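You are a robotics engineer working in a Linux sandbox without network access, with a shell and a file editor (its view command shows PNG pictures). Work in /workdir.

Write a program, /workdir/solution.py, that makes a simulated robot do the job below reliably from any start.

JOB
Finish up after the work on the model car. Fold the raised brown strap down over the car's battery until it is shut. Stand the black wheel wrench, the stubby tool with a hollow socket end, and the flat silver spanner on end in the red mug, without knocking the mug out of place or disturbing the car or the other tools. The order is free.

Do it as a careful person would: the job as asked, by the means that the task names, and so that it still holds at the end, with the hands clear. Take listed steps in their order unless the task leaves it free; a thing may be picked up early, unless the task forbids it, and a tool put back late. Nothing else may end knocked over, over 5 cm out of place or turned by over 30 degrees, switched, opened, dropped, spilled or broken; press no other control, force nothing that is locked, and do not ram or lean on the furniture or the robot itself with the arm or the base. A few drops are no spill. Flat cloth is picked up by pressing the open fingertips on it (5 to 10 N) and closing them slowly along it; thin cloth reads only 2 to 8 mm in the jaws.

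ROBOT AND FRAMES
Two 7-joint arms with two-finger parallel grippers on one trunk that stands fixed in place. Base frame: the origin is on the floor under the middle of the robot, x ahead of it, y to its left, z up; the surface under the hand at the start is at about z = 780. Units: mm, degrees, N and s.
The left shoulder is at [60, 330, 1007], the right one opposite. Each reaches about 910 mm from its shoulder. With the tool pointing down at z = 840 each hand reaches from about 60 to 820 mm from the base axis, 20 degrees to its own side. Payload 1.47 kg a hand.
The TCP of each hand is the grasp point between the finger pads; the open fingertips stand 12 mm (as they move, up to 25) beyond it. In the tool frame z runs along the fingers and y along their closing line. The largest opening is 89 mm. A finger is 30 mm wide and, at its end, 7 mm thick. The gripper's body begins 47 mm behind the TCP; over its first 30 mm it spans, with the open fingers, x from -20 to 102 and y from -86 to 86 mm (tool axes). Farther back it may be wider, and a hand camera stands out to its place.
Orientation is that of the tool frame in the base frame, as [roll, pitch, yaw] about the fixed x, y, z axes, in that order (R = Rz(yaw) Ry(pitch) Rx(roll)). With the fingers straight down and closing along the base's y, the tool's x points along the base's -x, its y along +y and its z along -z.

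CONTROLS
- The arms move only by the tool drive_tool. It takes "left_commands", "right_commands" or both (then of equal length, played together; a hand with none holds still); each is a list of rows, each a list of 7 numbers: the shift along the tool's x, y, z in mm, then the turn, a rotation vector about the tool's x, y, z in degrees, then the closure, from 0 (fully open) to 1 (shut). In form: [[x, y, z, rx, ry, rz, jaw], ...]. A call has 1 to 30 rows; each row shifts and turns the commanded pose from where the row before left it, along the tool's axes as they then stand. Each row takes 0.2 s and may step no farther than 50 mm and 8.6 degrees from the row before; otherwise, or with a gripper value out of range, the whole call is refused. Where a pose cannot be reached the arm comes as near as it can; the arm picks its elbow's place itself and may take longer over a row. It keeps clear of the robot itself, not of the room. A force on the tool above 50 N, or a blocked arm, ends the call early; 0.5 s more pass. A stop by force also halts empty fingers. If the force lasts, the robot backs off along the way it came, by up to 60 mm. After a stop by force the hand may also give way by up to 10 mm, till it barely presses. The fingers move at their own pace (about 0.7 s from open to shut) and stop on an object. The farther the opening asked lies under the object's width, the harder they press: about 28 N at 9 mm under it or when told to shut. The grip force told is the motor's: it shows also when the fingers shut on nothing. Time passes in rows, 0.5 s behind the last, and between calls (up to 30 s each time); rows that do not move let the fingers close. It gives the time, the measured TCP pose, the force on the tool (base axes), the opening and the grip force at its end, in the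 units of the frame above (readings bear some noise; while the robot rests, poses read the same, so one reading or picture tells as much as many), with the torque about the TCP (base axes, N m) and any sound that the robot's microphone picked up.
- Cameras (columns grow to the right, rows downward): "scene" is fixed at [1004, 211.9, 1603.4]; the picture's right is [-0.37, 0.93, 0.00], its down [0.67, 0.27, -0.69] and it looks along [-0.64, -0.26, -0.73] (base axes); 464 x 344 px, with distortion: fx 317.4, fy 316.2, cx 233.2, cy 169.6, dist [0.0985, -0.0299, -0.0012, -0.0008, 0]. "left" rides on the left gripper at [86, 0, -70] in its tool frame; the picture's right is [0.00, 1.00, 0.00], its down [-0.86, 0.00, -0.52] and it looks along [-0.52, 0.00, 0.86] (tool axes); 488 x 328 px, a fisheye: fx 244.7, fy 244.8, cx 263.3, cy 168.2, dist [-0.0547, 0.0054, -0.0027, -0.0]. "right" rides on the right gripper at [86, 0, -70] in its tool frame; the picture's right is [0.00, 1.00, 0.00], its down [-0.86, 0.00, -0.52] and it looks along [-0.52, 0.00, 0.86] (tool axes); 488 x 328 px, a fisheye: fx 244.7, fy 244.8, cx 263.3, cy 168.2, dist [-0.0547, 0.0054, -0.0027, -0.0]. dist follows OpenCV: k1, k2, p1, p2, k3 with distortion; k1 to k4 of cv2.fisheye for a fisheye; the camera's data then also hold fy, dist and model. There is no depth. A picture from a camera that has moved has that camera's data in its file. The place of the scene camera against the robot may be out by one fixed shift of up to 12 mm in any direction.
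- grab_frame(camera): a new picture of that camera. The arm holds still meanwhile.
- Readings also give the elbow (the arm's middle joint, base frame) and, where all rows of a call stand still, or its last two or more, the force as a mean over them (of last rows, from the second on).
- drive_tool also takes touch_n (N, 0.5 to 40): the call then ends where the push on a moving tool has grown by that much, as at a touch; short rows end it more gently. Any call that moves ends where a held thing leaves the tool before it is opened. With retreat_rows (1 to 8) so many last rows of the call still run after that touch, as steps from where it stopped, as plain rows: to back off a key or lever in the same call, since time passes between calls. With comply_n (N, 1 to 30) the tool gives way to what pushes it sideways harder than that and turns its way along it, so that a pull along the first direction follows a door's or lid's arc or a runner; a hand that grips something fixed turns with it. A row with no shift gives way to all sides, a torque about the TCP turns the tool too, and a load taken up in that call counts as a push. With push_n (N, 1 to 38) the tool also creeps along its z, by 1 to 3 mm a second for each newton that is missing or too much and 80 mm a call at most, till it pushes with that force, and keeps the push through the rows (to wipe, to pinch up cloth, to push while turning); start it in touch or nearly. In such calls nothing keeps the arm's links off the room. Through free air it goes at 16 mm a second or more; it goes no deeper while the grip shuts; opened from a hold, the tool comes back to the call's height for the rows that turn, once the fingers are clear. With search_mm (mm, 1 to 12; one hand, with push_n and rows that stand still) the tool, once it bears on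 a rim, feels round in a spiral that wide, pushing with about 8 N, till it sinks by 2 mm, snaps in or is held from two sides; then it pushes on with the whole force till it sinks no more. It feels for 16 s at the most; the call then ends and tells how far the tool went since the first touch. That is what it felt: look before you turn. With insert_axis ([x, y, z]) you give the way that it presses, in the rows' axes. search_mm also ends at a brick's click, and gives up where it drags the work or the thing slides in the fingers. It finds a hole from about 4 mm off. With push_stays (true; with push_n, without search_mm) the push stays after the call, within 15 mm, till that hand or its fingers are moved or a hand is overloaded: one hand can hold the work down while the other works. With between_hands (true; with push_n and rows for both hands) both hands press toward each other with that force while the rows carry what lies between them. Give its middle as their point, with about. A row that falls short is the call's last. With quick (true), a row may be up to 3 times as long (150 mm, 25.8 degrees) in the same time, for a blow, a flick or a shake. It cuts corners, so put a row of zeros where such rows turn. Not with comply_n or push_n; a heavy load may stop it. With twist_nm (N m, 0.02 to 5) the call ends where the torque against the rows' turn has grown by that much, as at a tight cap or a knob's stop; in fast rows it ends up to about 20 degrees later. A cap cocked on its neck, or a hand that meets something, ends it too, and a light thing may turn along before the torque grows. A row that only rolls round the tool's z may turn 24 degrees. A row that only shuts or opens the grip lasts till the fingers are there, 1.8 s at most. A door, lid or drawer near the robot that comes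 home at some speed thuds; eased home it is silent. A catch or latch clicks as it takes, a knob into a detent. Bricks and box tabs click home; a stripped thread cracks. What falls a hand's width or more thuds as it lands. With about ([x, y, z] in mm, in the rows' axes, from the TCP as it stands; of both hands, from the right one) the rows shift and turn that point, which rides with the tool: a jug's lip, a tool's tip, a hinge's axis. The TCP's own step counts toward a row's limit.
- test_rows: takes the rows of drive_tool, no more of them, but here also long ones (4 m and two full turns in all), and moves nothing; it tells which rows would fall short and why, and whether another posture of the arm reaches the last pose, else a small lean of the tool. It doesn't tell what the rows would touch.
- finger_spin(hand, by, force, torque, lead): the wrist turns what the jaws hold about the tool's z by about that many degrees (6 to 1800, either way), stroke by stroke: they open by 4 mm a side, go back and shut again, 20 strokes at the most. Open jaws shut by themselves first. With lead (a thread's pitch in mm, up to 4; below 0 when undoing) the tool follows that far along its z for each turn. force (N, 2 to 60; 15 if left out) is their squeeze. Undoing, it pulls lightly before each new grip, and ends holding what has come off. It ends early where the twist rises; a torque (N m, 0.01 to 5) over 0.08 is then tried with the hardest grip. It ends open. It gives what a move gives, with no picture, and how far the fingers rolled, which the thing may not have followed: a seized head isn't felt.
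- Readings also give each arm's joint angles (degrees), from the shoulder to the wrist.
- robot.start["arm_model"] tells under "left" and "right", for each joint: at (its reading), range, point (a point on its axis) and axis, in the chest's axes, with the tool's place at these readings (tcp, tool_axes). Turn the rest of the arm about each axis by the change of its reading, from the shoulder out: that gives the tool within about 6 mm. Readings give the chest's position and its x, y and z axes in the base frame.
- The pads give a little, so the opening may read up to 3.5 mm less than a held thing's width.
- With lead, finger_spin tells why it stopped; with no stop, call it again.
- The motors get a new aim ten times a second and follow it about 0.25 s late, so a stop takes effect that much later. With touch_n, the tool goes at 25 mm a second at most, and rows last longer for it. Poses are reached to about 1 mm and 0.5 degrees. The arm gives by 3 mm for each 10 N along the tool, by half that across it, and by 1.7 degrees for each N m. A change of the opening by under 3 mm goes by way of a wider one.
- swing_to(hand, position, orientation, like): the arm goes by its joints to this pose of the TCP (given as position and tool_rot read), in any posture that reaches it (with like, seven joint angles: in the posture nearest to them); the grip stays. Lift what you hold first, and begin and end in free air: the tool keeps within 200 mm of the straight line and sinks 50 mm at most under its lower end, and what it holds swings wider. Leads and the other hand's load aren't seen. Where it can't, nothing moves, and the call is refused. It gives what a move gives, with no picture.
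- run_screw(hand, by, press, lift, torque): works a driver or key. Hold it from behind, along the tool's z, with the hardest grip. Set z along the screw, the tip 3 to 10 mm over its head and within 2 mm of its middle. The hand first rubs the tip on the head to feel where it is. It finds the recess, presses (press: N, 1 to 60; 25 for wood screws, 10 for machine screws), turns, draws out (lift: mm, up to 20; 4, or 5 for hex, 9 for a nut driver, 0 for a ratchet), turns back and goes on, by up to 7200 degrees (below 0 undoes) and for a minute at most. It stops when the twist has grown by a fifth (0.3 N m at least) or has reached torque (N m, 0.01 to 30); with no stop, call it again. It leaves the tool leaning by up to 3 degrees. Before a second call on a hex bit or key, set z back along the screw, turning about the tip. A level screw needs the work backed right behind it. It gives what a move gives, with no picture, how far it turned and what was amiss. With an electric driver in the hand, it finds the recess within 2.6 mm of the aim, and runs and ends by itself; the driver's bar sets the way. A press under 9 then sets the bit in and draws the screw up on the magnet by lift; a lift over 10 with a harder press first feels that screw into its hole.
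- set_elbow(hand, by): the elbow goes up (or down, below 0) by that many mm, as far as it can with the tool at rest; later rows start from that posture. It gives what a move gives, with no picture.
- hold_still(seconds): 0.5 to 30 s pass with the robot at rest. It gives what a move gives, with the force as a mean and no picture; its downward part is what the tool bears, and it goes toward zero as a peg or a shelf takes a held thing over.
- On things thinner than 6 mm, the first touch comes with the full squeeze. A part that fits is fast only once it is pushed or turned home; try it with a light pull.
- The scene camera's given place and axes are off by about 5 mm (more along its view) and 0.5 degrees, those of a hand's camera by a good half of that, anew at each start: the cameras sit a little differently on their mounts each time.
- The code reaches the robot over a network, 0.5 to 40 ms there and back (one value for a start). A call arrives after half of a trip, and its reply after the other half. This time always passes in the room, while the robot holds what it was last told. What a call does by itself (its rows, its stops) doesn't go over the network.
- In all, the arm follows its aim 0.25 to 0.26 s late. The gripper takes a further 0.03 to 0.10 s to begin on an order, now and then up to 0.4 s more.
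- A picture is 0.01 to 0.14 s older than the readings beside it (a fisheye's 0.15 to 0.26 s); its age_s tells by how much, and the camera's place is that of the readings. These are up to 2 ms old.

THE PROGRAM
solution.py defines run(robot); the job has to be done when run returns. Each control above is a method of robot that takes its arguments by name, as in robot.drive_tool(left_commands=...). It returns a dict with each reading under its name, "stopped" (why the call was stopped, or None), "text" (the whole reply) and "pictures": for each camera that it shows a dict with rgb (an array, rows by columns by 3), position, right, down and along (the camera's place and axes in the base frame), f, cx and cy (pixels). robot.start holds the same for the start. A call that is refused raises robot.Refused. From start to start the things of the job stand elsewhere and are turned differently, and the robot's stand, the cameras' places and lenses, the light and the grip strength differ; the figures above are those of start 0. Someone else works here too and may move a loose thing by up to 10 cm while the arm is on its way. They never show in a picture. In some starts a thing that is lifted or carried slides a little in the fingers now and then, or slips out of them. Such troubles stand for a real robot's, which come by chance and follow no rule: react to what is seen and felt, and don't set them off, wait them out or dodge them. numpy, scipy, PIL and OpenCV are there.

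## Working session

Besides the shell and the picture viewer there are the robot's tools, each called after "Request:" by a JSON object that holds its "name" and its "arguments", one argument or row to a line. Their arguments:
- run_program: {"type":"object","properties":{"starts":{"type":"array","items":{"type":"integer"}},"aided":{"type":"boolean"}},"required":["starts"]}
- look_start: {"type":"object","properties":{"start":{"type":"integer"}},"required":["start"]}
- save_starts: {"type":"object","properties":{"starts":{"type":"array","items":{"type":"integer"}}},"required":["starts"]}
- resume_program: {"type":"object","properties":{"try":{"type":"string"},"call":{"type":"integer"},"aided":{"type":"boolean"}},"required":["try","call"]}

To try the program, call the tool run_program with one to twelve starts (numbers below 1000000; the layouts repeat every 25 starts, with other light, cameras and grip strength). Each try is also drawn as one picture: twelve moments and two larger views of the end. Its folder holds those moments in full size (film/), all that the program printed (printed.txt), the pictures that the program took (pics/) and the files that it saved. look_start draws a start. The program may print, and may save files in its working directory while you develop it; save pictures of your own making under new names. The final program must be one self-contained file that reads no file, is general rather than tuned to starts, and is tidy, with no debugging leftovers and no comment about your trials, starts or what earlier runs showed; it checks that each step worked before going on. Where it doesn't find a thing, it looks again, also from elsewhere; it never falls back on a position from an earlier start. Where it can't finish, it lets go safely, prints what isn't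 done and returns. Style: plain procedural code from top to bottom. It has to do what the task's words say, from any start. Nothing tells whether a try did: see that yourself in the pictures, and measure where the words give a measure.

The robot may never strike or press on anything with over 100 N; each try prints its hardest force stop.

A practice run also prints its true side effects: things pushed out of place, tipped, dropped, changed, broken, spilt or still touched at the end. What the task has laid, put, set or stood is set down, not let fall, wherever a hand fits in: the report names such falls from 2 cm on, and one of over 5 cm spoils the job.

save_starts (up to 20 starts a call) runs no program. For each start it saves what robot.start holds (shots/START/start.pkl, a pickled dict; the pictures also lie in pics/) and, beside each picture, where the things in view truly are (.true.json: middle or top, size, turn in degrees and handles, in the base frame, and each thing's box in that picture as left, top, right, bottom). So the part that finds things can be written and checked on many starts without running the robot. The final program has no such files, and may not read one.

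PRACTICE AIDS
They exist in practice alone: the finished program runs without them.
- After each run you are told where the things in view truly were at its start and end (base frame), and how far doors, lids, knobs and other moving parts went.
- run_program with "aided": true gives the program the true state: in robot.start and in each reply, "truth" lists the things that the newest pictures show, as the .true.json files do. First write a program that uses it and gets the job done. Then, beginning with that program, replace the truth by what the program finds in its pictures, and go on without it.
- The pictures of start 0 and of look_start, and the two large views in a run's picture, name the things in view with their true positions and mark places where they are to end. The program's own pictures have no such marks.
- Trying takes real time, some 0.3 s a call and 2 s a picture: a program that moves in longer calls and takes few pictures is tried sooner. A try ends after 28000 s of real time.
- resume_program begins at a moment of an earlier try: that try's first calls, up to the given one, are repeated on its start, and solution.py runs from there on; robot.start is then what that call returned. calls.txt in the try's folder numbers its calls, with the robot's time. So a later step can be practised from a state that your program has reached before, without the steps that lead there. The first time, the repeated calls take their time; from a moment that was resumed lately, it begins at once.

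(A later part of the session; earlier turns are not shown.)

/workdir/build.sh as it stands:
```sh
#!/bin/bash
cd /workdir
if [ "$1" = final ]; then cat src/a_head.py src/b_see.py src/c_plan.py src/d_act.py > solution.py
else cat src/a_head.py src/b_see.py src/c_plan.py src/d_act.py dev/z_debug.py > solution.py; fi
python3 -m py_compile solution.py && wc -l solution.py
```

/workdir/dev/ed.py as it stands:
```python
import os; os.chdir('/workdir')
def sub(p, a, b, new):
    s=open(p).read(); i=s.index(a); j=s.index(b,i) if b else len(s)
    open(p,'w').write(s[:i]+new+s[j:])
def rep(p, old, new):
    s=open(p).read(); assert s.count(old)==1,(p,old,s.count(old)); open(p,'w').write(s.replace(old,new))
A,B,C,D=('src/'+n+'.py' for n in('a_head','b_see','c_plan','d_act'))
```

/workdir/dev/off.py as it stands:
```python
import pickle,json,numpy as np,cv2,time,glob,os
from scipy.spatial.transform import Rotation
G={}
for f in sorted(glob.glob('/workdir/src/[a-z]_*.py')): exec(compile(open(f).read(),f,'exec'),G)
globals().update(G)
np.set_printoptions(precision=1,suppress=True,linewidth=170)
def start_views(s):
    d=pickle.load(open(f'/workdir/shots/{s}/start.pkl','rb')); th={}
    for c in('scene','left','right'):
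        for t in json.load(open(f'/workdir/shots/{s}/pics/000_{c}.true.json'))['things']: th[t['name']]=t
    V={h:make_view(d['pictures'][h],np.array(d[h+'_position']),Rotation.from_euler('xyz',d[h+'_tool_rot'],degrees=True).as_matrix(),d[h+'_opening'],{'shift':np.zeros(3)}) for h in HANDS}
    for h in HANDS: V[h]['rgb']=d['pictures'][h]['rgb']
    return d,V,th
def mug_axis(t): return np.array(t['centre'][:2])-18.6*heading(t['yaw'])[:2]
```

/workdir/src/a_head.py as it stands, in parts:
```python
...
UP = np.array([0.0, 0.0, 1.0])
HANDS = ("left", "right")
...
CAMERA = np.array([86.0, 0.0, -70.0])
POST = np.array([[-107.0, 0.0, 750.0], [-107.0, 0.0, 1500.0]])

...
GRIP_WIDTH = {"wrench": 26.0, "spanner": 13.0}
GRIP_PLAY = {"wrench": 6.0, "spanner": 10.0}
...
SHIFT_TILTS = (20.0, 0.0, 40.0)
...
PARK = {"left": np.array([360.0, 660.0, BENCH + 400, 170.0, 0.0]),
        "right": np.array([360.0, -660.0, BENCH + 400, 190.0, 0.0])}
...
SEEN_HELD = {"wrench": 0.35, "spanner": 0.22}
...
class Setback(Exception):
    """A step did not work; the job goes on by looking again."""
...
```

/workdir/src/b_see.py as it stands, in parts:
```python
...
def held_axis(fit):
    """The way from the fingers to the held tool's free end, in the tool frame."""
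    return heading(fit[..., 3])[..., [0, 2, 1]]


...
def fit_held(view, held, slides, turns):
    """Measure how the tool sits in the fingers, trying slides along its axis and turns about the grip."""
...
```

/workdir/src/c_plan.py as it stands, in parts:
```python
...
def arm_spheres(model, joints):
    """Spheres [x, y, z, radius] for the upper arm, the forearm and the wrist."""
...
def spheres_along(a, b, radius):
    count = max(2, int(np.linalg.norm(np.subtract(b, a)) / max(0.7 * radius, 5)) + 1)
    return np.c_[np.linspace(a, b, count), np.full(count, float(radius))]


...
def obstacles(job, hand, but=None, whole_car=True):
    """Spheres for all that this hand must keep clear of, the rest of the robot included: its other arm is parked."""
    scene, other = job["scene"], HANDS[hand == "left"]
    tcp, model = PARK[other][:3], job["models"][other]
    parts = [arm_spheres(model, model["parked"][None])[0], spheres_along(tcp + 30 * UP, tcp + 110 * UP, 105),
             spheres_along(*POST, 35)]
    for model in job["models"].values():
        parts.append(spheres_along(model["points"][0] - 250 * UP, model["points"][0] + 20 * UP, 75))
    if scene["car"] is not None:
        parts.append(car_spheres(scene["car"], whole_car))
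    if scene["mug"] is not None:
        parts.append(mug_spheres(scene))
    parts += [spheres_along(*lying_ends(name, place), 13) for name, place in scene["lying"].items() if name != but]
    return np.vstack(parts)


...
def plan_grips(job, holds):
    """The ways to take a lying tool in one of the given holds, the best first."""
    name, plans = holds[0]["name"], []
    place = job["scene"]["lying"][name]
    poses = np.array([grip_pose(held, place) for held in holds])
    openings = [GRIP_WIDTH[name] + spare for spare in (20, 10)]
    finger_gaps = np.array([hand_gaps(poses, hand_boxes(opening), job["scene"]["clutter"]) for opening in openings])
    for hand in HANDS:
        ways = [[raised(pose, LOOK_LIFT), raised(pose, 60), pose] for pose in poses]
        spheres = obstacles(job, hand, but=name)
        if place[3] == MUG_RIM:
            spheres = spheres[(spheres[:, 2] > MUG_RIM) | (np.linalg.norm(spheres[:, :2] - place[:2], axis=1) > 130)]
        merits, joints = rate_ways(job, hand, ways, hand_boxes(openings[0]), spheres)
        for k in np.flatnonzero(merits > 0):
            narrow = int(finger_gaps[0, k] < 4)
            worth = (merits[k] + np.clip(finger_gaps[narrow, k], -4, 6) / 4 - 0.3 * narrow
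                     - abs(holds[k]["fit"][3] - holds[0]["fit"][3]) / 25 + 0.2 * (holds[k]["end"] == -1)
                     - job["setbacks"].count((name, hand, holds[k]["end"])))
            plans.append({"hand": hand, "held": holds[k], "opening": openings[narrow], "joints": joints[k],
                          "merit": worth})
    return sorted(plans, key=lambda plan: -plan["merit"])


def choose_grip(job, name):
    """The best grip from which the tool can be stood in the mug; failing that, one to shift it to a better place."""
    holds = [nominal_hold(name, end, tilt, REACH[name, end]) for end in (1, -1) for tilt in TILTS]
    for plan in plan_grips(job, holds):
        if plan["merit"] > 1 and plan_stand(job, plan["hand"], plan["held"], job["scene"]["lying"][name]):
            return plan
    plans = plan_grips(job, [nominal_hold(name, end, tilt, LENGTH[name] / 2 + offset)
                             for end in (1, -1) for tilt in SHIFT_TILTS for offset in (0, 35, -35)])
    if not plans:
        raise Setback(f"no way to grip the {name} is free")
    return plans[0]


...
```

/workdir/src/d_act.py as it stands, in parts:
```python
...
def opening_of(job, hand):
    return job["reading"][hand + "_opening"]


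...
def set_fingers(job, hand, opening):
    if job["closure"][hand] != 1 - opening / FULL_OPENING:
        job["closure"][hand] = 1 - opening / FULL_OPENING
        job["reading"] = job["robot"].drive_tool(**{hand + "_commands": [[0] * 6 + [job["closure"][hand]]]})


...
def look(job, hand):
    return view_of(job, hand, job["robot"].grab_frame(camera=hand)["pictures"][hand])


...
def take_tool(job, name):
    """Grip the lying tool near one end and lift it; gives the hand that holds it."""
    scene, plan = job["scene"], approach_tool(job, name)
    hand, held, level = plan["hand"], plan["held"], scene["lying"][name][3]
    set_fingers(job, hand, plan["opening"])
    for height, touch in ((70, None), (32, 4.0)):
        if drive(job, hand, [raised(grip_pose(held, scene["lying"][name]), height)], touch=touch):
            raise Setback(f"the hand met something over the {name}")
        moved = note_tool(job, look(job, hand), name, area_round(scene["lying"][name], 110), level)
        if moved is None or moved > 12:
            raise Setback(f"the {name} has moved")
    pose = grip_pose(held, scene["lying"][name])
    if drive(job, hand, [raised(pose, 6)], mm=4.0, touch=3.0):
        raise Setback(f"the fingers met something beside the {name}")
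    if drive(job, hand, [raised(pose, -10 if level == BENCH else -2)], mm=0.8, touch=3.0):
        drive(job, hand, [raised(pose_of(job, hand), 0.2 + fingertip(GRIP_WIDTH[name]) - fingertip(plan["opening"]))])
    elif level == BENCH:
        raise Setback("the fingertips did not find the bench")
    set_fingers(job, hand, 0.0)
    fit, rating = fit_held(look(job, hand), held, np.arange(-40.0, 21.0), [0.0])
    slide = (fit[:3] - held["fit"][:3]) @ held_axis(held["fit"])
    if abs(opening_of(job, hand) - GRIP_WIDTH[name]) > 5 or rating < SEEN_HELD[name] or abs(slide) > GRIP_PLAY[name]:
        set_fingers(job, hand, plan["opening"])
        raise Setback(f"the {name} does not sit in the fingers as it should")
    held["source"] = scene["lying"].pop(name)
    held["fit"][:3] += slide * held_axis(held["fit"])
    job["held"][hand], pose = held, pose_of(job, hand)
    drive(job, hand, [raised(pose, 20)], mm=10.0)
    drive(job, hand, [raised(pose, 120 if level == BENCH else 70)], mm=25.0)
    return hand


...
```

```bash
cd /workdir/dev; python3 - <<'E'
from ed import *
sub(C,'''    scene, other = job["scene"], HANDS[hand == "left"]''','''    if scene["car"] is not None:''','''    scene, other = job["scene"], HANDS[hand == "left"]
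    tcp, model = PARK[other][:3], job["models"][other]
    parts = [arm_spheres(model, model["parked"][None])[0] + [0, 0, 0, ARM_MARGIN],
             spheres_along(tcp + 30 * UP, tcp + 110 * UP, 105 + ARM_MARGIN), spheres_along(*POST, 35)]
    for side, radius in ((hand, 75), (other, 75 + ARM_MARGIN)):
        shoulder = job["models"][side]["points"][0]
        parts.append(spheres_along(shoulder - 250 * UP, shoulder + 20 * UP, radius))
''')
rep(A,'''POST = np''','''ARM_MARGIN = 45.0
POST = np''')
rep(D,'''    for height, touch in ((70, None), (32, 4.0)):
''','''    for height, touch in ((70, None), (32, 4.0)) if held["can stand"] else ((150, None),):
''')
sub(D,'''    fit, rating = fit_held(look(job, hand), held, np.arange(-40.0, 21.0)''','''    job["held"][hand], pose''','''    sits_well = abs(opening_of(job, hand) - GRIP_WIDTH[name]) < 5
    if sits_well and held["can stand"]:
        fit, rating = fit_held(look(job, hand), held, np.arange(-40.0, 21.0), [0.0])
        slide = (fit[:3] - held["fit"][:3]) @ held_axis(held["fit"])
        held["fit"][:3] += slide * held_axis(held["fit"])
        sits_well = rating >= SEEN_HELD[name] and abs(slide) < GRIP_PLAY[name]
    if not sits_well:
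        set_fingers(job, hand, plan["opening"])
        job["setbacks"].append((name, hand, held["end"]))
        raise Setback(f"the {name} does not sit in the fingers as it should")
    held["source"] = scene["lying"].pop(name)
''')
rep(C,'''                     - job["setbacks"].count((name, hand, holds[k]["end"])))''','''                     - 0.6 * job["setbacks"].count((name, hand, holds[k]["end"]))
                     - 0.3 * job["setbacks"].count((name, hand, -holds[k]["end"])))''')
rep(C,'''for end in (1, -1) for tilt in SHIFT_TILTS for offset in (0, 35, -35)])''','''for end in (1, -1) for tilt in SHIFT_TILTS for offset in (0, 18, -18, 35, -35)])''')
E
cd ..; ./build.sh; cd dev; (python3 t5.py 0 > /tmp/a.txt & python3 t5.py 1 > /tmp/b.txt; wait); sort -n /tmp/a.txt /tmp/b.txt
```

```text
1755 solution.py
 0 w 5,0 s 4,1 m 4 h13:2 | strap 8 r 192 -45 3.1 | w 10 3 l-1 45 5.6 st 14 0 9.5 [-16.   0.] | s 16 4 l-1 45 5.6 st 8 30 10.9 [14.  8.] 8s 7s
 1 w 5,-0 s 6,0 m 1 h8:4 | strap 6 r 192 -45 3.1 | w 12 3 r-1 45 5.4 st 14 60 9.3 [ -8. -14.] | s 16 4 r-1 37 5.1 st 12 45 10.8 [10. 10.] 8s 8s
 2 w 2,0 s 3,-0 m 1 h2:3 | strap 8 r 192 -45 3.1 | w 4 1 r-1 45 5.2 st 17 30 9.3 [-14.  -8.] | s 15 3 r-1 45 5.4 st 12 345 10.7 [16. -4.] 8s 8s
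 3 w 7,0 s 4,1 m 6 h2:5 | strap 7 r 181 -55 3.0 | w 9 2 l+1 45 5.4 st 13 60 9.7 [ -8. -14.] | s 15 3 l-1 45 5.6 st 9 45 10.9 [10. 10.] 8s 7s
 4 w 2,-0 s 2,0 m 4 h2:1 | strap 3 l 192 -45 2.5 | w 9 3 r-1 45 5.5 st 16 30 9.4 [-14.  -8.] | s 12 3 l-1 45 5.5 st 9 30 10.9 [14.  8.] 7s 6s
 5 w 1,1 s 2,-1 m 2 h1:1 | strap 8 r 180 -55 3.0 | w 2 2 l+1 21 4.3 st 12 60 8.0 [ -8. -14.] | s 11 3 r-1 45 5.4 st 8 315 9.8 [20. -8.] 7s 6s
 6 w 2,1 s 1,1 m 1 h3:1 | strap 4 l 180 -55 2.5 | w 12 3 l+1 45 5.2 st 8 60 9.7 [ -8. -14.] | s 11 3 r-1 45 5.6 st 16 90 10.9 [ 0. 16.] 7s 5s
 7 w 2,-0 s 5,1 m 1 h2:0 | strap 4 r 192 -35 2.8 | w 2 1 r+1 53 4.0 st 21 345 9.6 [-16.   0.] | s 13 3 r+1 45 5.4 st 9 330 10.9 [14. -8.] 8s 5s
 8 w 4,0 s 4,-2 m 1 h3:2 | strap 4 l 181 -55 2.5 | w 4 2 r-1 37 5.0 st 16 90 8.9 [  0. -16.] | s 12 3 l-1 45 5.5 st 9 45 10.9 [12. 12.] 7s 6s
 9 w 5,1 s 4,0 m 5 h1:0 | strap 6 r 193 -45 3.1 | w 8 2 r-1 45 5.4 st 15 270 9.2 [ 0. 16.] | s 8 2 r-1 45 5.5 st 7 270 10.6 [  0. -16.] 7s 6s
10 w 3,0 s 2,-2 m 3 h2:3 | strap 8 r 180 -55 3.0 | w 5 1 r+1 45 5.2 st 16 90 9.6 [  0. -16.] | s 5 2 l-1 37 5.1 st 9 45 10.8 [12. 12.] 7s 5s
11 w 1,-0 s 6,-0 m 2 h2:1 | strap 8 r 192 -45 3.1 | w 12 3 r-1 45 5.5 st 15 330 9.1 [-14.   8.] | s 5 1 l+1 45 5.4 st 14 15 10.7 [16.  4.] 7s 5s
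12 w 3,1 s 3,-1 m 2 h2:0 | strap 7 r 181 -55 3.0 | w 9 3 l+1 45 5.3 st 9 30 9.7 [-14.  -8.] | s 15 3 r-1 45 5.6 st 16 45 10.9 [10. 10.] 6s 8s
13 w 5,-0 s 5,-0 m 7 h2:2 | strap 6 r 193 -45 3.1 | w 0 0 | s 10 3 l+1 45 5.2 st 10 45 10.9 [10. 10.] 6s 5s
14 w 4,-1 s 2,0 m 3 h2:2 | strap 7 r 180 -55 3.0 | w 7 2 l-1 45 5.6 st 19 30 9.5 [-14.  -8.] | s 14 3 l-1 45 5.6 st 11 30 10.9 [14.  8.] 7s 5s
15 w 6,1 s 7,0 m 4 h3:3 | strap 8 r 178 -55 3.0 | w 8 2 l+1 37 5.0 st 12 210 9.2 [14.  8.] | s 17 4 r-1 45 5.5 st 11 165 10.7 [-16.   4.] 8s 5s
16 w 2,-0 s 2,0 m 2 h2:4 | strap 8 r 192 -45 3.1 | w 9 2 l-1 45 5.6 st 12 60 9.4 [ -8. -14.] | s 10 4 r-1 37 5.2 st 16 90 10.8 [ 0. 16.] 5s 4s
17 w 6,1 s 3,1 m 2 h3:3 | strap 3 r 181 -45 2.9 | w 9 2 r-1 45 5.5 st 17 90 9.5 [  0. -16.] | s 13 3 r-1 45 5.6 st 12 120 10.9 [-8. 14.] 5s 5s
18 w 3,-1 s 1,-1 m 2 h2:4 | strap 8 r 180 -55 3.0 | w 6 2 r-1 45 5.4 st 15 30 9.4 [-14.  -8.] | s 15 3 l-1 45 5.6 st 9 30 10.9 [14.  8.] 6s 5s
19 w 6,-0 s 0,0 m 6 h3:5 | strap 3 l 192 -45 2.5 | w 15 3 l-1 45 5.4 st 12 60 9.5 [ -8. -14.] | s 11 3 l-1 45 5.5 st 10 60 10.9 [ 8. 14.] 5s 6s
20 w 7,0 s 6,0 m 2 h12:2 | strap 8 r 192 -45 3.1 | w 15 3 l-1 45 5.3 st 13 30 9.5 [-14.  -8.] | s 10 2 r-1 45 5.5 st 12 0 10.9 [16.  0.] 9s 6s
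21 w 7,0 s 5,0 m 7 h2:5 | strap 8 r 181 -55 3.0 | w 12 3 r+1 45 5.3 st 18 90 9.6 [  0. -16.] | s 10 3 r-1 45 5.6 st 12 120 10.9 [-8. 14.] 7s 5s
22 w 6,1 s 6,0 m 3 h1:4 | strap 8 r 192 -45 3.1 | w 10 2 r-1 45 5.4 st 16 0 9.4 [-16.   0.] | s 13 3 l-1 45 5.5 st 9 30 10.9 [14.  8.] 7s 7s
23 w 6,-2 s 3,1 m 2 h2:1 | strap 6 r 192 -45 3.1 | w 10 2 l-1 45 5.6 st 16 300 9.4 [-8. 14.] | s 12 3 l-1 45 5.6 st 12 315 10.8 [ 10. -10.] 7s 6s
24 w 7,-0 s 5,0 m 3 h3:3 | strap 8 r 192 -45 3.1 | w 5 1 r+1 45 4.7 st 14 0 9.7 [-16.   0.] | s 6 3 l-1 37 5.3 st 6 30 10.9 [14.  8.] 7s 5s
```

Request:
{"name": "run_program", "arguments": {
  "starts": [13,3,4,7,6,8],
  "aided": true
}}

```text
start 13: the program ran to its end; ended at 434 s after 231 calls; force stops 0; side effects: none; picture: runs/011_start13/film.png
truly, at the start (base frame, mm): wheel wrench middle [209.0, -206.0, 793.0], turned -94.0 degrees; mug middle [321.0, -120.0, 827.0], turned -162.0 degrees; car stand middle [742.0, 84.0, 818.0], turned -90.0 degrees; spanner middle [348.0, 331.0, 784.0], turned -103.0 degrees; left battery strap middle [704.0, -8.0, 953.0], turned to 60.0 degrees (shut 0.0, open 100.0); rear left body pad middle [650.0, -134.0, 955.0], turned to -0.0 degrees (shut -12.0, open 12.0); front left wheel nut middle [600.0, 254.0, 880.0], turned -90.0 degrees; marker pen middle [290.0, 280.0, 789.0], turned -90.0 degrees; rear left wheel middle [622.0, -76.0, 880.0], turned -90.0 degrees; rear left tyre warmer middle [621.0, -76.0, 879.0], turned -90.0 degrees; front left wheel middle [622.0, 254.0, 880.0], turned -90.0 degrees; front left tyre warmer middle [622.0, 254.0, 879.0], turned -90.0 degrees; front left steering knuckle middle [632.0, 254.0, 882.0], turned to 0.0 degrees (shut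 -18.0, open 18.0); motor fan rotor middle [679.0, 150.0, 876.0], turned to 0.0 degrees (shut 0.0, open 360.0); black battery plug middle [689.0, 96.0, 888.0], turned -90.0 degrees; front left body pad middle [690.0, 337.0, 922.0], turned to -0.0 degrees (shut -12.0, open 12.0)
truly, at the end (base frame, mm): wheel wrench middle [323.0, -106.0, 850.0], turned 28.0 degrees; mug middle [321.0, -120.0, 827.0], turned -162.0 degrees; car stand middle [742.0, 84.0, 818.0], turned -90.0 degrees; spanner middle [352.0, -99.0, 859.0], turned -127.0 degrees; left battery strap middle [704.0, 35.0, 881.0], turned to -0.0 degrees (shut 0.0, open 100.0)
truly, parts that move: left battery strap turns from 0 (shut) to 100 (open) degrees: 60 at the start, -0 to 60 on the way, -0 at the end; rear left body pad turns from -12 (shut) to 12 (open) degrees: -0 at the start, -0 to -0 on the way, -0 at the end; front left steering knuckle turns from -18 (shut) to 18 (open) degrees: 0 at the start, 0 to 0 on the way, 0 at the end; motor fan rotor turns from 0 (shut) to 360 (open) degrees: 0 at the start, 0 to 0 on the way, -0 at the end; front left body pad turns from -12 (shut) to 12 (open) degrees: -0 at the start, -0 to -0 on the way, -0 at the end; rear right body pad turns from -12 (shut) to 12 (open) degrees: -0 at the start, -0 to -0 on the way, -0 at the end; right battery strap turns from 0 (shut) to 100 (open) degrees: -0 at the start, -0 to -0 on the way, -0 at the end; rear left wheel hub turns from 0 (shut) to 360 (open) degrees: 0 at the start, 0 to 0 on the way, 0 at the end
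Wrench: the wrench must be shifted to where it can be gripped near its end
Recovering: the left arm fell short of its way
Recovering: the left arm fell short of its way
Recovering: the left arm fell short of its way
Recovering: the left arm fell short of its way
Looking from elsewhere: the left arm fell short of its way
Looking from elsewhere: the left arm fell short of its way
Looking from elsewhere: the left arm fell short of its way
Looking from elsewhere: the left arm fell short of its way
Looking from elsewhere: the left arm fell short of its way
Looking from elsewhere: the left arm fell short of its way
Wrench: no hand gets to where it should look from
Recovering: the left arm fell short of its way
Recovering: the left arm fell short of its way
Recovering: the left arm fell short of its way
Recovering: the left arm fell short of its way
Looking from elsewhere: the left arm fell short of its way
Looking from elsewhere: the left arm fell short of its way
Looking from elsewhere: the left arm fell short of its way
Looking from elsewhere: the left arm fell short of its way
Looking from elsewhere: the left arm fell short of its way
Looking from elsewhere: the left arm fell short of its way
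Wrench: no hand gets to where it should look from
Recovering: the left arm fell short of its way
Recovering: the left arm fell short of its way
Recovering: the left arm fell short of its way
Recovering: the left arm fell short of its way
Looking from elsewhere: the left arm fell short of its way
Looking from elsewhere: the left arm fell short of its way
Looking from elsewhere: the left arm fell short of its way
Looking from elsewhere: the left arm fell short of its way
Looking from elsewhere: the left arm fell short of its way
Looking from elsewhere: the left arm fell short of its way
Wrench: no hand gets to where it should look from
Recovering: the left arm fell short of its way
Recovering: the left arm fell short of its way
Recovering: the left arm fell short of its way
Recovering: the left arm fell short of its way
Wrench: it cannot be seen how the wrench sits in the fingers
Looking from elsewhere: the left arm cannot swing to where it should
Wrench: it cannot be seen how the wrench sits in the fingers
The strap is shut and both tools stand in the mug.

start 3: the program ran to its end; ended at 212 s after 101 calls; force stops 0; side effects: none; picture: runs/011_start3/film.png
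truly, at the start (base frame, mm): wheel wrench middle [375.0, -397.0, 793.0], turned -53.0 degrees; mug middle [393.0, -106.0, 827.0], turned -115.0 degrees; car stand middle [792.0, -16.0, 818.0], turned -90.0 degrees; spanner middle [514.0, 236.0, 784.0], turned 104.0 degrees; left battery strap middle [753.0, -108.0, 953.0], turned to 60.0 degrees (shut 0.0, open 100.0); rear left body pad middle [700.0, -234.0, 955.0], turned to -0.0 degrees (shut -12.0, open 12.0); marker pen middle [340.0, 180.0, 789.0], turned -90.0 degrees; rear left wheel middle [672.0, -176.0, 880.0], turned -90.0 degrees; rear left tyre warmer middle [671.0, -176.0, 879.0], turned -90.0 degrees; front left wheel middle [672.0, 154.0, 880.0], turned -90.0 degrees; front left tyre warmer middle [672.0, 154.0, 879.0], turned -90.0 degrees; front left steering knuckle middle [682.0, 154.0, 882.0], turned to 0.0 degrees (shut -18.0, open 18.0)
truly, at the end (base frame, mm): wheel wrench middle [388.0, -106.0, 850.0], turned 59.0 degrees; mug middle [393.0, -107.0, 827.0], turned -115.0 degrees; car stand middle [792.0, -16.0, 818.0], turned -90.0 degrees; spanner middle [422.0, -69.0, 869.0], turned 43.0 degrees; left battery strap middle [754.0, -65.0, 881.0], turned to -0.0 degrees (shut 0.0, open 100.0)
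truly, parts that move: left battery strap turns from 0 (shut) to 100 (open) degrees: 60 at the start, -0 to 60 on the way, -0 at the end; rear left body pad turns from -12 (shut) to 12 (open) degrees: -0 at the start, -0 to -0 on the way, -0 at the end; front left steering knuckle turns from -18 (shut) to 18 (open) degrees: 0 at the start, 0 to 0 on the way, 0 at the end; rear right body pad turns from -12 (shut) to 12 (open) degrees: -0 at the start, -0 to -0 on the way, -0 at the end; right battery strap turns from 0 (shut) to 100 (open) degrees: -0 at the start, -0 to -0 on the way, -0 at the end; motor fan rotor turns from 0 (shut) to 360 (open) degrees: 0 at the start, 0 to 0 on the way, -0 at the end; rear left wheel hub turns from 0 (shut) to 360 (open) degrees: 0 at the start, 0 to 0 on the way, 0 at the end; front left wheel hub turns from 0 (shut) to 360 (open) degrees: -0 at the start, -0 to -0 on the way, -0 at the end
The strap is shut and both tools stand in the mug.

start 4: the program ran to its end; ended at 321 s after 147 calls; force stops 0; side effects: none; picture: runs/011_start4/film.png
truly, at the start (base frame, mm): wheel wrench middle [385.0, -281.0, 793.0], turned -90.0 degrees; mug middle [324.0, -102.0, 827.0], turned -59.0 degrees; car stand middle [792.0, 84.0, 818.0], turned -90.0 degrees; spanner middle [453.0, 336.0, 784.0], turned 114.0 degrees; left battery strap middle [754.0, -8.0, 953.0], turned to 60.0 degrees (shut 0.0, open 100.0); marker pen middle [340.0, 280.0, 789.0], turned -90.0 degrees; front left wheel middle [672.0, 254.0, 880.0], turned -90.0 degrees; rear left body pad middle [700.0, -134.0, 955.0], turned to -0.0 degrees (shut -12.0, open 12.0); front left tyre warmer middle [672.0, 254.0, 879.0], turned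 -90.0 degrees; front left steering knuckle middle [682.0, 254.0, 882.0], turned to 0.0 degrees (shut -18.0, open 18.0)
truly, at the end (base frame, mm): wheel wrench middle [299.0, -94.0, 850.0], turned -61.0 degrees; mug middle [324.0, -102.0, 827.0], turned -59.0 degrees; car stand middle [792.0, 84.0, 818.0], turned -90.0 degrees; spanner middle [343.0, -100.0, 870.0], turned -25.0 degrees; left battery strap middle [754.0, 35.0, 881.0], turned to -0.0 degrees (shut 0.0, open 100.0)
truly, parts that move: left battery strap turns from 0 (shut) to 100 (open) degrees: 60 at the start, -0 to 60 on the way, -0 at the end; rear left body pad turns from -12 (shut) to 12 (open) degrees: -0 at the start, -0 to -0 on the way, -0 at the end; front left steering knuckle turns from -18 (shut) to 18 (open) degrees: 0 at the start, 0 to 0 on the way, 0 at the end; rear right body pad turns from -12 (shut) to 12 (open) degrees: -0 at the start, -0 to -0 on the way, -0 at the end; right battery strap turns from 0 (shut) to 100 (open) degrees: -0 at the start, -0 to -0 on the way, -0 at the end; motor fan rotor turns from 0 (shut) to 360 (open) degrees: 0 at the start, 0 to 0 on the way, -0 at the end; rear left wheel hub turns from 0 (shut) to 360 (open) degrees: 0 at the start, 0 to 0 on the way, 0 at the end; front left wheel hub turns from 0 (shut) to 360 (open) degrees: -0 at the start, -0 to -0 on the way, -0 at the end
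Spanner: the spanner slipped out of the fingers
Spanner: the spanner is no longer where it was
The strap is shut and both tools stand in the mug.

start 7: the program ran to its end; ended at 351 s after 177 calls; force stops 0; side effects: none; picture: runs/011_start7/film.png
truly, at the start (base frame, mm): wheel wrench middle [270.0, -265.0, 793.0], turned -167.0 degrees; mug middle [305.0, 27.0, 827.0], turned -70.0 degrees; car stand middle [792.0, 84.0, 818.0], turned -90.0 degrees; spanner middle [476.0, 128.0, 784.0], turned 115.0 degrees; left battery strap middle [754.0, -8.0, 953.0], turned to 60.0 degrees (shut 0.0, open 100.0); marker pen middle [340.0, 280.0, 789.0], turned -90.0 degrees; rear left body pad middle [700.0, -134.0, 955.0], turned to -0.0 degrees (shut -12.0, open 12.0); front left wheel middle [672.0, 254.0, 880.0], turned -90.0 degrees; front left tyre warmer middle [672.0, 254.0, 879.0], turned -90.0 degrees; front left steering knuckle middle [682.0, 254.0, 882.0], turned to 0.0 degrees (shut -18.0, open 18.0); rear left wheel middle [672.0, -76.0, 880.0], turned -90.0 degrees
truly, at the end (base frame, mm): wheel wrench middle [284.0, 34.0, 850.0], turned 106.0 degrees; mug middle [305.0, 27.0, 827.0], turned -70.0 degrees; car stand middle [792.0, 84.0, 818.0], turned -90.0 degrees; spanner middle [329.0, 39.0, 870.0], turned 178.0 degrees; left battery strap middle [754.0, 35.0, 881.0], turned to -0.0 degrees (shut 0.0, open 100.0)
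truly, parts that move: left battery strap turns from 0 (shut) to 100 (open) degrees: 60 at the start, -0 to 60 on the way, -0 at the end; rear left body pad turns from -12 (shut) to 12 (open) degrees: -0 at the start, -0 to -0 on the way, -0 at the end; front left steering knuckle turns from -18 (shut) to 18 (open) degrees: 0 at the start, 0 to 0 on the way, 0 at the end; rear right body pad turns from -12 (shut) to 12 (open) degrees: -0 at the start, -0 to -0 on the way, -0 at the end; right battery strap turns from 0 (shut) to 100 (open) degrees: -0 at the start, -0 to -0 on the way, -0 at the end; motor fan rotor turns from 0 (shut) to 360 (open) degrees: 0 at the start, 0 to 0 on the way, -0 at the end; rear left wheel hub turns from 0 (shut) to 360 (open) degrees: 0 at the start, 0 to 0 on the way, 0 at the end; front left wheel hub turns from 0 (shut) to 360 (open) degrees: -0 at the start, -0 to -0 on the way, -0 at the end
The wrench did not go into the mug as planned; looking again.
The wrench did not go into the mug as planned; looking again.
The wrench did not go into the mug as planned; looking again.
The wrench did not go into the mug as planned; looking again.
Wrench: the wrench does not go into the mug
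Wrench: the wrench has moved
The strap is shut and both tools stand in the mug.

start 6: the program ran to its end; ended at 261 s after 118 calls; force stops 0; side effects: none; picture: runs/011_start6/film.png
truly, at the start (base frame, mm): wheel wrench middle [282.0, -90.0, 793.0], turned -108.0 degrees; mug middle [420.0, -205.0, 827.0], turned 19.0 degrees; car stand middle [792.0, 34.0, 818.0], turned -90.0 degrees; spanner middle [460.0, 435.0, 784.0], turned -93.0 degrees; left battery strap middle [753.0, -58.0, 953.0], turned to 60.0 degrees (shut 0.0, open 100.0); marker pen middle [340.0, 230.0, 789.0], turned -90.0 degrees; front left wheel middle [672.0, 204.0, 880.0], turned -90.0 degrees; front left tyre warmer middle [672.0, 204.0, 879.0], turned -90.0 degrees; front left steering knuckle middle [682.0, 204.0, 882.0], turned to 0.0 degrees (shut -18.0, open 18.0); rear left body pad middle [700.0, -184.0, 955.0], turned to -0.0 degrees (shut -12.0, open 12.0); rear left wheel nut middle [650.0, -126.0, 880.0], turned -90.0 degrees
truly, at the end (base frame, mm): wheel wrench middle [395.0, -228.0, 850.0], turned -94.0 degrees; mug middle [420.0, -205.0, 827.0], turned 19.0 degrees; car stand middle [792.0, 34.0, 818.0], turned -90.0 degrees; spanner middle [396.0, -179.0, 873.0], turned 88.0 degrees; left battery strap middle [753.0, -15.0, 881.0], turned to -0.0 degrees (shut 0.0, open 100.0)
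truly, parts that move: left battery strap turns from 0 (shut) to 100 (open) degrees: 60 at the start, -0 to 60 on the way, -0 at the end; front left steering knuckle turns from -18 (shut) to 18 (open) degrees: 0 at the start, 0 to 0 on the way, 0 at the end; rear left body pad turns from -12 (shut) to 12 (open) degrees: -0 at the start, -0 to -0 on the way, -0 at the end; rear right body pad turns from -12 (shut) to 12 (open) degrees: -0 at the start, -0 to -0 on the way, -0 at the end; right battery strap turns from 0 (shut) to 100 (open) degrees: -0 at the start, -0 to -0 on the way, -0 at the end; motor fan rotor turns from 0 (shut) to 360 (open) degrees: 0 at the start, 0 to 0 on the way, -0 at the end; front left wheel hub turns from 0 (shut) to 360 (open) degrees: -0 at the start, -0 to -0 on the way, -0 at the end; middle body pad turns from -4 (shut) to 44 (open) degrees: -0 at the start, -0 to -0 on the way, -0 at the end
Spanner: the spanner is no longer where it was
The strap is shut and both tools stand in the mug.

start 8: the program ran to its end; ended at 281 s after 135 calls; force stops 0; side effects: none; picture: runs/011_start8/film.png
truly, at the start (base frame, mm): wheel wrench middle [472.0, -302.0, 793.0], turned 16.0 degrees; mug middle [370.0, -138.0, 827.0], turned -168.0 degrees; car stand middle [792.0, 34.0, 818.0], turned -90.0 degrees; spanner middle [443.0, 369.0, 784.0], turned 65.0 degrees; left battery strap middle [753.0, -58.0, 953.0], turned to 60.0 degrees (shut 0.0, open 100.0); marker pen middle [340.0, 230.0, 789.0], turned -90.0 degrees; rear left body pad middle [700.0, -184.0, 955.0], turned to -0.0 degrees (shut -12.0, open 12.0); front left wheel nut middle [650.0, 204.0, 880.0], turned -90.0 degrees; front left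 wheel middle [672.0, 204.0, 880.0], turned -90.0 degrees; rear left wheel middle [672.0, -126.0, 880.0], turned -90.0 degrees; front left tyre warmer middle [672.0, 204.0, 879.0], turned -90.0 degrees; rear left tyre warmer middle [671.0, -126.0, 879.0], turned -90.0 degrees; front left steering knuckle middle [682.0, 204.0, 882.0], turned to 0.0 degrees (shut -18.0, open 18.0)
truly, at the end (base frame, mm): wheel wrench middle [386.0, -151.0, 850.0], turned 63.0 degrees; mug middle [371.0, -138.0, 827.0], turned -168.0 degrees; car stand middle [792.0, 34.0, 818.0], turned -90.0 degrees; spanner middle [406.0, -109.0, 870.0], turned 62.0 degrees; left battery strap middle [754.0, -15.0, 881.0], turned to -0.0 degrees (shut 0.0, open 100.0)
truly, parts that move: left battery strap turns from 0 (shut) to 100 (open) degrees: 60 at the start, -0 to 60 on the way, -0 at the end; rear left body pad turns from -12 (shut) to 12 (open) degrees: -0 at the start, -0 to -0 on the way, -0 at the end; front left steering knuckle turns from -18 (shut) to 18 (open) degrees: 0 at the start, 0 to 0 on the way, 0 at the end; rear right body pad turns from -12 (shut) to 12 (open) degrees: -0 at the start, -0 to -0 on the way, -0 at the end; right battery strap turns from 0 (shut) to 100 (open) degrees: -0 at the start, -0 to -0 on the way, -0 at the end; motor fan rotor turns from 0 (shut) to 360 (open) degrees: 0 at the start, 0 to 0 on the way, -0 at the end; middle body pad turns from -4 (shut) to 44 (open) degrees: -0 at the start, -0 to -0 on the way, -0 at the end; front left wheel hub turns from 0 (shut) to 360 (open) degrees: -0 at the start, -0 to -0 on the way, -0 at the end
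Wrench: the wrench has moved
Spanner: the spanner slipped out of the fingers
The strap is shut and both tools stand in the mug.
```

```bash
cd /workdir; ./L 011_start13 | grep -v "Looking from\|Recovering" | sed -n '22,135p' | cut -c1-150 | awk 'NR<30 || NR>30' | grep -v " mug \[\|spot"
```

```text
[ 22    48s]   grip left end -1 fit [48.   0.  11.9  0. ] open 46.0 merit 4.3 stand False 2.0s
[ 23    57s] swing right -> [ 360. -660. 1180.  190.    0.] q [-28.9  -2.3 -18.2  84.2  -0.7  97.8 122.8]
[ 24    60s] swing left -> [ 206.1 -194.5 1064.9   85.8    0. ] q [ 89.9  14.  -18.3  84.1   4.4  82.6 157.4]
[ 25    60s]   v7 find wrench [ 206.5 -205.5  266.2  780. ] r=0.72 err [-2.5  0.5] 0.2 0.8s
[ 25    60s]   grip left end -1 fit [48.   0.  11.9  0. ] open 36.0 merit 1.5 stand False 2.3s
[ 28    66s] drive left -> [ 207.5 -190.5  954.9   86.2    0. ]  F [0.8, -0.4, 0.6] op 35.5
[ 29    66s]   v8 find wrench [ 208.  -206.5  266.2  780. ] r=0.72 err [-1.  -0.5] 0.2 0.8s
[ 31    76s] drive left -> [ 209.  -191.5  810.9   86.2    0. ]  F [0.1, 0.6, 0.7] op 35.5
[ 32    78s] drive left -> [ 209.  -191.5  804.7   86.2    0. ] told [ 209.  -191.5  794.9  446.2    0. ] TOUCH F [-0.3, 0.3, 0.0] op 35.5
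[ 33    79s] drive left -> [ 209.  -191.5  805.5   86.2    0. ]  F [-0.1, 0.6, 0.2] op 35.5
[ 35    81s] drive left -> [ 209.  -191.5  825.5   86.2    0. ]  F [1.1, 0.5, -1.3] op 25.9
[ 36    83s] drive left -> [ 209.  -191.5  925.5   86.2    0. ]  F [-0.3, -0.9, -1.4] op 25.9
[ 36    83s] ## Wrench: the wrench must be shifted to where it can be gripped near its end
[ 38    87s] drive left -> [ 371.3 -296.6  904.9   41.2    0. ]  F [0.9, 0.0, -0.8] op 25.9
[ 39    88s] drive left -> [ 371.3 -296.6  849.9   41.2    0. ]  F [-0.5, -0.1, -0.8] op 25.6
[ 40    94s] drive left -> [ 371.3 -296.6  805.8   41.2    0. ] told [ 371.3 -296.6  780.    41.2    0. ] TOUCH F [0.0, -0.2, 0.0] op 25.6
[ 42    96s] drive left -> [ 371.3 -296.6  835.8   41.2    0. ]  F [0.2, -0.6, -0.8] op 39.6
[ 52   105s] ## Wrench: no hand gets to where it should look from
[ 62   113s] ## Wrench: no hand gets to where it should look from
[ 72   121s] ## Wrench: no hand gets to where it should look from
[ 77   126s] swing left -> [ 378.9 -253.4 1083.6  -22.    12. ] q [64.8 35.8 -1.1 50.5 -7.5 84.7 41.9]
[ 79   127s]   v9 find wrench [ 357.9 -305.9  221.7  780. ] r=0.66 err [-0.1  0.1] -0.4 0.6s
[ 79   127s]   grip left end 1 fit [73.4  0.  94.9 45. ] open 46.0 merit 5.3 stand True 1.4s
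[ 80   133s] swing left -> [ 399.7 -268.8 1068.2  221.6   45. ] q [ 42.5  50.7   8.5  37.6  38.4  92.1 -89. ]
[ 81   133s]   v10 find wrench [ 356.9 -306.9  221.7  780. ] r=0.73 err [-1.1 -0.9] -0.4 0.5s
[ 81   133s]   grip left end 1 fit [73.4  0.  94.9 45. ] open 46.0 merit 5.3 stand True 1.5s
[ 84   138s] drive left -> [ 398.7 -269.8  878.2  221.6   45. ]  F [-0.4, 0.3, -1.3] op 45.6
[ 86   141s] drive left -> [ 400.2 -267.8  840.2  221.6   45. ]  F [-0.8, 0.5, -0.5] op 45.6
[ 87   141s]   v12 find wrench [ 358.9 -305.9  221.7  780. ] r=0.67 err [0.9 0.1] -0.4 0.5s
[ 88   143s] drive left -> [ 400.7 -268.8  814.2  221.6   45. ]  F [-0.5, 0.2, 0.6] op 45.6
[ 89   147s] drive left -> [ 400.7 -268.8  807.1  221.6   45. ] told [ 400.7 -268.8  798.2  221.6   45. ] TOUCH F [-0.4, 0.2, 0.3] op 45.6
[ 90   148s] drive left -> [ 400.7 -268.8  808.9  221.6   45. ]  F [-0.1, -0.5, -0.6] op 45.6
[ 92   149s]   v13 held wrench d=[-0.2  0.9 -0.7 -0.7] reach 111 r=0.72 err(tool) [-0.5  0.3 -1.5] tilt 4 true(tool) [28.6  0.6 51.7] 0.3s
[ 93   150s] drive left -> [ 400.7 -268.8  828.9  221.6   45. ]  F [0.5, 0.1, -1.2] op 26.2
[ 94   152s] drive left -> [ 400.7 -268.8  928.9  221.6   45. ]  F [-0.3, -0.6, -1.5] op 26.2
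[ 97   160s] drive left -> [ 408.4 -190.4 1000.7   60.   -10. ]  F [0.7, -0.2, -0.9] op 26.2
[ 98   160s]   v14 held wrench d=[-1.7  1.2 -3.  -0.7] reach 108 r=0.65 err(tool) [-2.3  0.3 -4.5] tilt 55 true(tool) [28.4  0.9 51.9] 0.4s
[100   164s] drive left -> [ 342.8 -100.1 1009.9   60.   -45.7]  F [0.0, 0.2, -0.6] op 26.2
[101   164s]   v15 held wrench d=[ 0.5  1.9 10.   1.4] reach 116 r=0.27 err(tool) [-0.8  2.4  5.4] tilt 91 true(tool) [28.5  0.7 50.9] 0.8s
[101   164s]   v15 held wrench d=[ 0.6 -0.3 -1.4  0.4] reach 108 r=0.25 err(tool) [-1.5  0.2 -5.2] tilt 91 true(tool) [28.5  0.7 50.9] 0.8s
[101   164s] ## Wrench: it cannot be seen how the wrench sits in the fingers
[102   166s] drive left -> [ 342.8 -100.1 1020.7   60.   -45.7]  F [-0.3, 0.2, -2.3] op 26.2
[105   175s] drive left -> [ 399.6 -272.4  908.7  221.6   44.3]  F [0.8, -0.3, -1.3] op 26.2
[106   176s] drive left -> [ 399.6 -272.4  853.7  221.6   44.3]  F [-0.1, -0.2, -0.9] op 26.2
[107   181s] drive left -> [ 399.6 -272.4  809.7  221.6   44.3] told [ 399.6 -272.4  780.   221.6   44.3] TOUCH F [0.1, -0.7, 0.2] op 26.2
[109   184s] drive left -> [ 399.6 -272.4  839.7  221.6   44.3]  F [-0.2, 0.2, 0.2] op 40.0
[110   186s] drive left -> [ 399.6 -272.4 1075.   221.6   44.3]  F [0.1, -0.7, -0.1] op 40.0
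[111   191s] swing left -> [ 360.  660. 1180.  170.    0.] q [-37.6  -2.3  -9.9  84.2  -0.3  97.9 122.4]
[112   192s] swing right -> [ 336.2 -329.2 1083.6  220.    12. ] q [ -2.2 -30.8   6.2 124.8  -4.1  95.6 142.8]
[113   192s]   v16 find wrench [ 361.5 -310.7  220.8  780. ] r=0.74 err [ 3.5 -0.7] -0.1 0.7s
[113   192s]   grip right end 1 fit [73.4  0.  94.9 45. ] open 46.0 merit 5.1 stand True 2.2s
[114   197s] swing right -> [ 403.9 -274.1 1068.2  220.9   45. ] q [ 53.1  10.6 -35.8  93.6 -13.3 118.7 152.6]
[115   197s]   v17 find wrench [ 360.  -310.2  221.2  780. ] r=0.71 err [ 2.  -0.2] 0.2 0.7s
[115   197s]   grip left end 1 fit [73.4  0.  94.9 45. ] open 46.0 merit 5.3 stand True 1.6s
[116   203s] swing right -> [ 360. -660. 1180.  190.    0.] q [-46.6  -1.9  -1.2  83.7   0.1  98.3 122.2]
[117   208s] swing left -> [ 402.2 -273.3 1068.2  221.2   45. ] q [ 37.8  57.3  29.8  29.1  20.1  92.6 -83. ]
[119   209s]   v18 find wrench [ 358.  -310.2  220.8  780. ] r=0.73 err [ 0.  -0.2] -0.1 0.6s
[119   209s]   grip left end 1 fit [73.4  0.  94.9 45. ] open 46.0 merit 5.3 stand True 1.4s
[122   214s] drive left -> [ 400.4 -273.6  878.2  220.9   45. ]  F [0.4, 0.1, 0.9] op 45.7
[123   214s]   v19 find wrench [ 359.5 -310.7  221.5  780. ] r=0.71 err [ 1.5 -0.7] 0.5 0.5s
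[124   216s] drive left -> [ 401.4 -273.6  840.2  221.5   45. ]  F [0.1, 0.2, 0.5] op 45.7
[125   216s]   v20 find wrench [ 359.  -308.7  221.2  780. ] r=0.70 err [1.  1.3] 0.2 0.7s
[126   219s] drive left -> [ 401.2 -271.8  814.2  221.2   45. ]  F [0.1, -0.6, -0.2] op 45.7
[127   222s] drive left -> [ 401.2 -271.8  807.3  221.2   45. ] told [ 401.2 -271.8  798.2  221.2   45. ] TOUCH F [-0.1, 0.1, 0.9] op 45.7
[128   223s] drive left -> [ 401.2 -271.8  809.2  221.2   45. ]  F [-0.3, 0.3, 0.1] op 45.7
[130   224s]   v21 held wrench d=[ 1.7 -0.9 -2.3 -0.7] reach 112 r=0.69 err(tool) [-0.8 -0.4 -4.3] tilt 4 true(tool) [30.8 -0.5 52.9] 0.5s
[131   226s] drive left -> [ 401.2 -271.8  829.2  221.2   45. ]  F [0.2, -0.4, -0.9] op 25.9
[132   228s] drive left -> [ 401.2 -271.8  929.2  221.2   45. ]  F [-0.2, 0.8, -2.3] op 25.9
[135   237s] drive left -> [ 407.3 -190.7 1000.8   60.   -10. ]  F [0.0, 0.0, -0.2] op 25.9
[136   237s]   v22 held wrench d=[ 0.4  0.3 -1.  -0.7] reach 111 r=0.72 err(tool) [-2.3  1.2 -3.2] tilt 55 true(tool) [30.7 -0.9 52.8] 0.5s
[138   240s] drive left -> [ 342.1 -103.4 1013.6   60.   -45. ]  F [-0.8, 0.4, -0.4] op 25.9
[139   240s]   v23 held wrench d=[ 1.  -0.6  0.9 -0.1] reach 113 r=0.36 err(tool) [-1.  -0.6 -1.7] tilt 90 true(tool) [30.5  0.  52.7] 0.8s
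[140   243s] drive left -> [ 342.1 -103.4 1001.6   60.   -45. ]  F [0.8, -0.2, -0.5] op 25.9
[141   243s]   v24 held wrench d=[ 0.5 -0.6  0.9  0.1] reach 113 r=0.33 err(tool) [-0.9 -0.  -1.9] tilt 90 true(tool) [30.  -0.6 52.8] 0.7s
[141   243s]   v24 held wrench d=[ 0.3 -0.6  0.9  0.5] reach 112 r=0.33 err(tool) [-0.8 -0.  -2.2] tilt 90 true(tool) [30.  -0.6 52.8] 0.7s
[141   243s] ## Wrench: it cannot be seen how the wrench sits in the fingers
[142   245s] drive left -> [ 342.1 -103.4 1024.6   60.   -45. ]  F [0.4, 0.4, -1.4] op 25.9
[145   254s] drive left -> [ 401.8 -272.1  908.2  221.2   45. ]  F [0.1, 0.3, -1.5] op 25.9
[146   255s] drive left -> [ 401.8 -272.1  853.2  221.2   45. ]  F [-0.4, 0.3, -0.6] op 25.9
[147   261s] drive left -> [ 401.8 -272.1  808.7  221.2   45. ] told [ 401.8 -272.1  780.   221.2   45. ] TOUCH F [-0.1, -0.1, 0.6] op 25.9
[149   263s] drive left -> [ 401.8 -272.1  838.7  221.2   45. ]  F [-0.6, 0.4, 1.2] op 40.0
[150   265s] drive left -> [ 401.8 -272.1 1075.   221.2   45. ]  F [0.1, -0.2, -0.2] op 40.0
[150   265s]   grip left end 1 fit [ 84.    0.  118.3  45. ] open 33.0 merit 5.2 stand True 2.7s
[151   270s] swing left -> [ 356.5  382.5 1068.2  256.6   45. ] q [ -29.7  -12.4   -4.9  118.6   28.9  107.5 -137.2]
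[153   271s]   v25 find spanner [347.  332.  256.2 780. ] r=0.43 err [-1.  1.] -0.8 0.9s
[153   271s]   grip left end 1 fit [ 84.    0.  118.3  45. ] open 33.0 merit 5.2 stand True 2.8s
[156   279s] drive left -> [360.3 386.4 878.2 256.2  45. ]  F [0.9, -0.9, 0.3] op 32.6
[157   279s]   v26 find spanner [347.5 332.5 257.6 780. ] r=0.49 err [-0.5  1.5] 0.6 1.3s
[158   282s] drive left -> [359.5 387.2 840.2 257.6  45. ]  F [-0.6, 0.0, 0.2] op 32.6
[159   282s]   v27 find spanner [347.5 332.  257.3 780. ] r=0.50 err [-0.5  1. ] 0.3 1.3s
[160   285s] drive left -> [359.8 386.7 814.2 257.3  45. ]  F [0.2, -0.3, -0.9] op 32.6
[161   288s] drive left -> [359.8 386.7 808.1 257.3  45. ] told [359.8 386.7 798.2 257.3  45. ] TOUCH F [-0.1, 0.2, -0.2] op 32.6
[162   289s] drive left -> [359.8 386.7 808.7 257.3  45. ]  F [-0.3, -0.9, 0.4] op 32.6
[164   290s]   v28 held spanner d=[ 1.5  0.3 -4.9 -1.5] reach 134 r=0.47 err(tool) [-0.4  0.3 -4.9] tilt 1 true(tool) [22.7 -0.  58.4] 1.4s
[165   293s] drive left -> [359.8 386.7 828.7 257.3  45. ]  F [-0.7, -0.1, -0.1] op 12.9
[166   294s] drive left -> [359.8 386.7 928.7 257.3  45. ]  F [-0.6, 0.5, -1.2] op 12.9
[169   304s] drive left -> [ 241.2  -71.6 1024.1   45.   -10. ]  F [-0.8, 0.4, -0.9] op 12.9
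[170   304s]   v29 held spanner d=[ 2.4  0.3 -1.4 -0.7] reach 134 r=0.45 err(tool) [ 0.3  1.  -4.8] tilt 56 true(tool) [22.2 -0.7 59.2] 1.3s
[172   309s] drive left -> [ 353.9  -99.9 1035.6   45.   -45. ]  F [0.8, -0.2, 0.0] op 12.9
[173   309s]   v30 held spanner d=[-3.9  0.6  2.2  1.5] reach 132 r=0.32 err(tool) [-4.3  0.5 -3.5] tilt 91 true(tool) [22.8  0.1 59.1] 1.4s
[174   312s] drive left -> [ 353.9  -99.  1023.1   45.   -43.5]  F [0.6, 0.1, -0.4] op 12.9
[175   312s]   v31 held spanner d=[ 3.8  0.6  0.1 -0.7] reach 135 r=0.32 err(tool) [-0.4  1.9 -2.5] tilt 90 true(tool) [22.  -0.7 58.9] 1.7s
```

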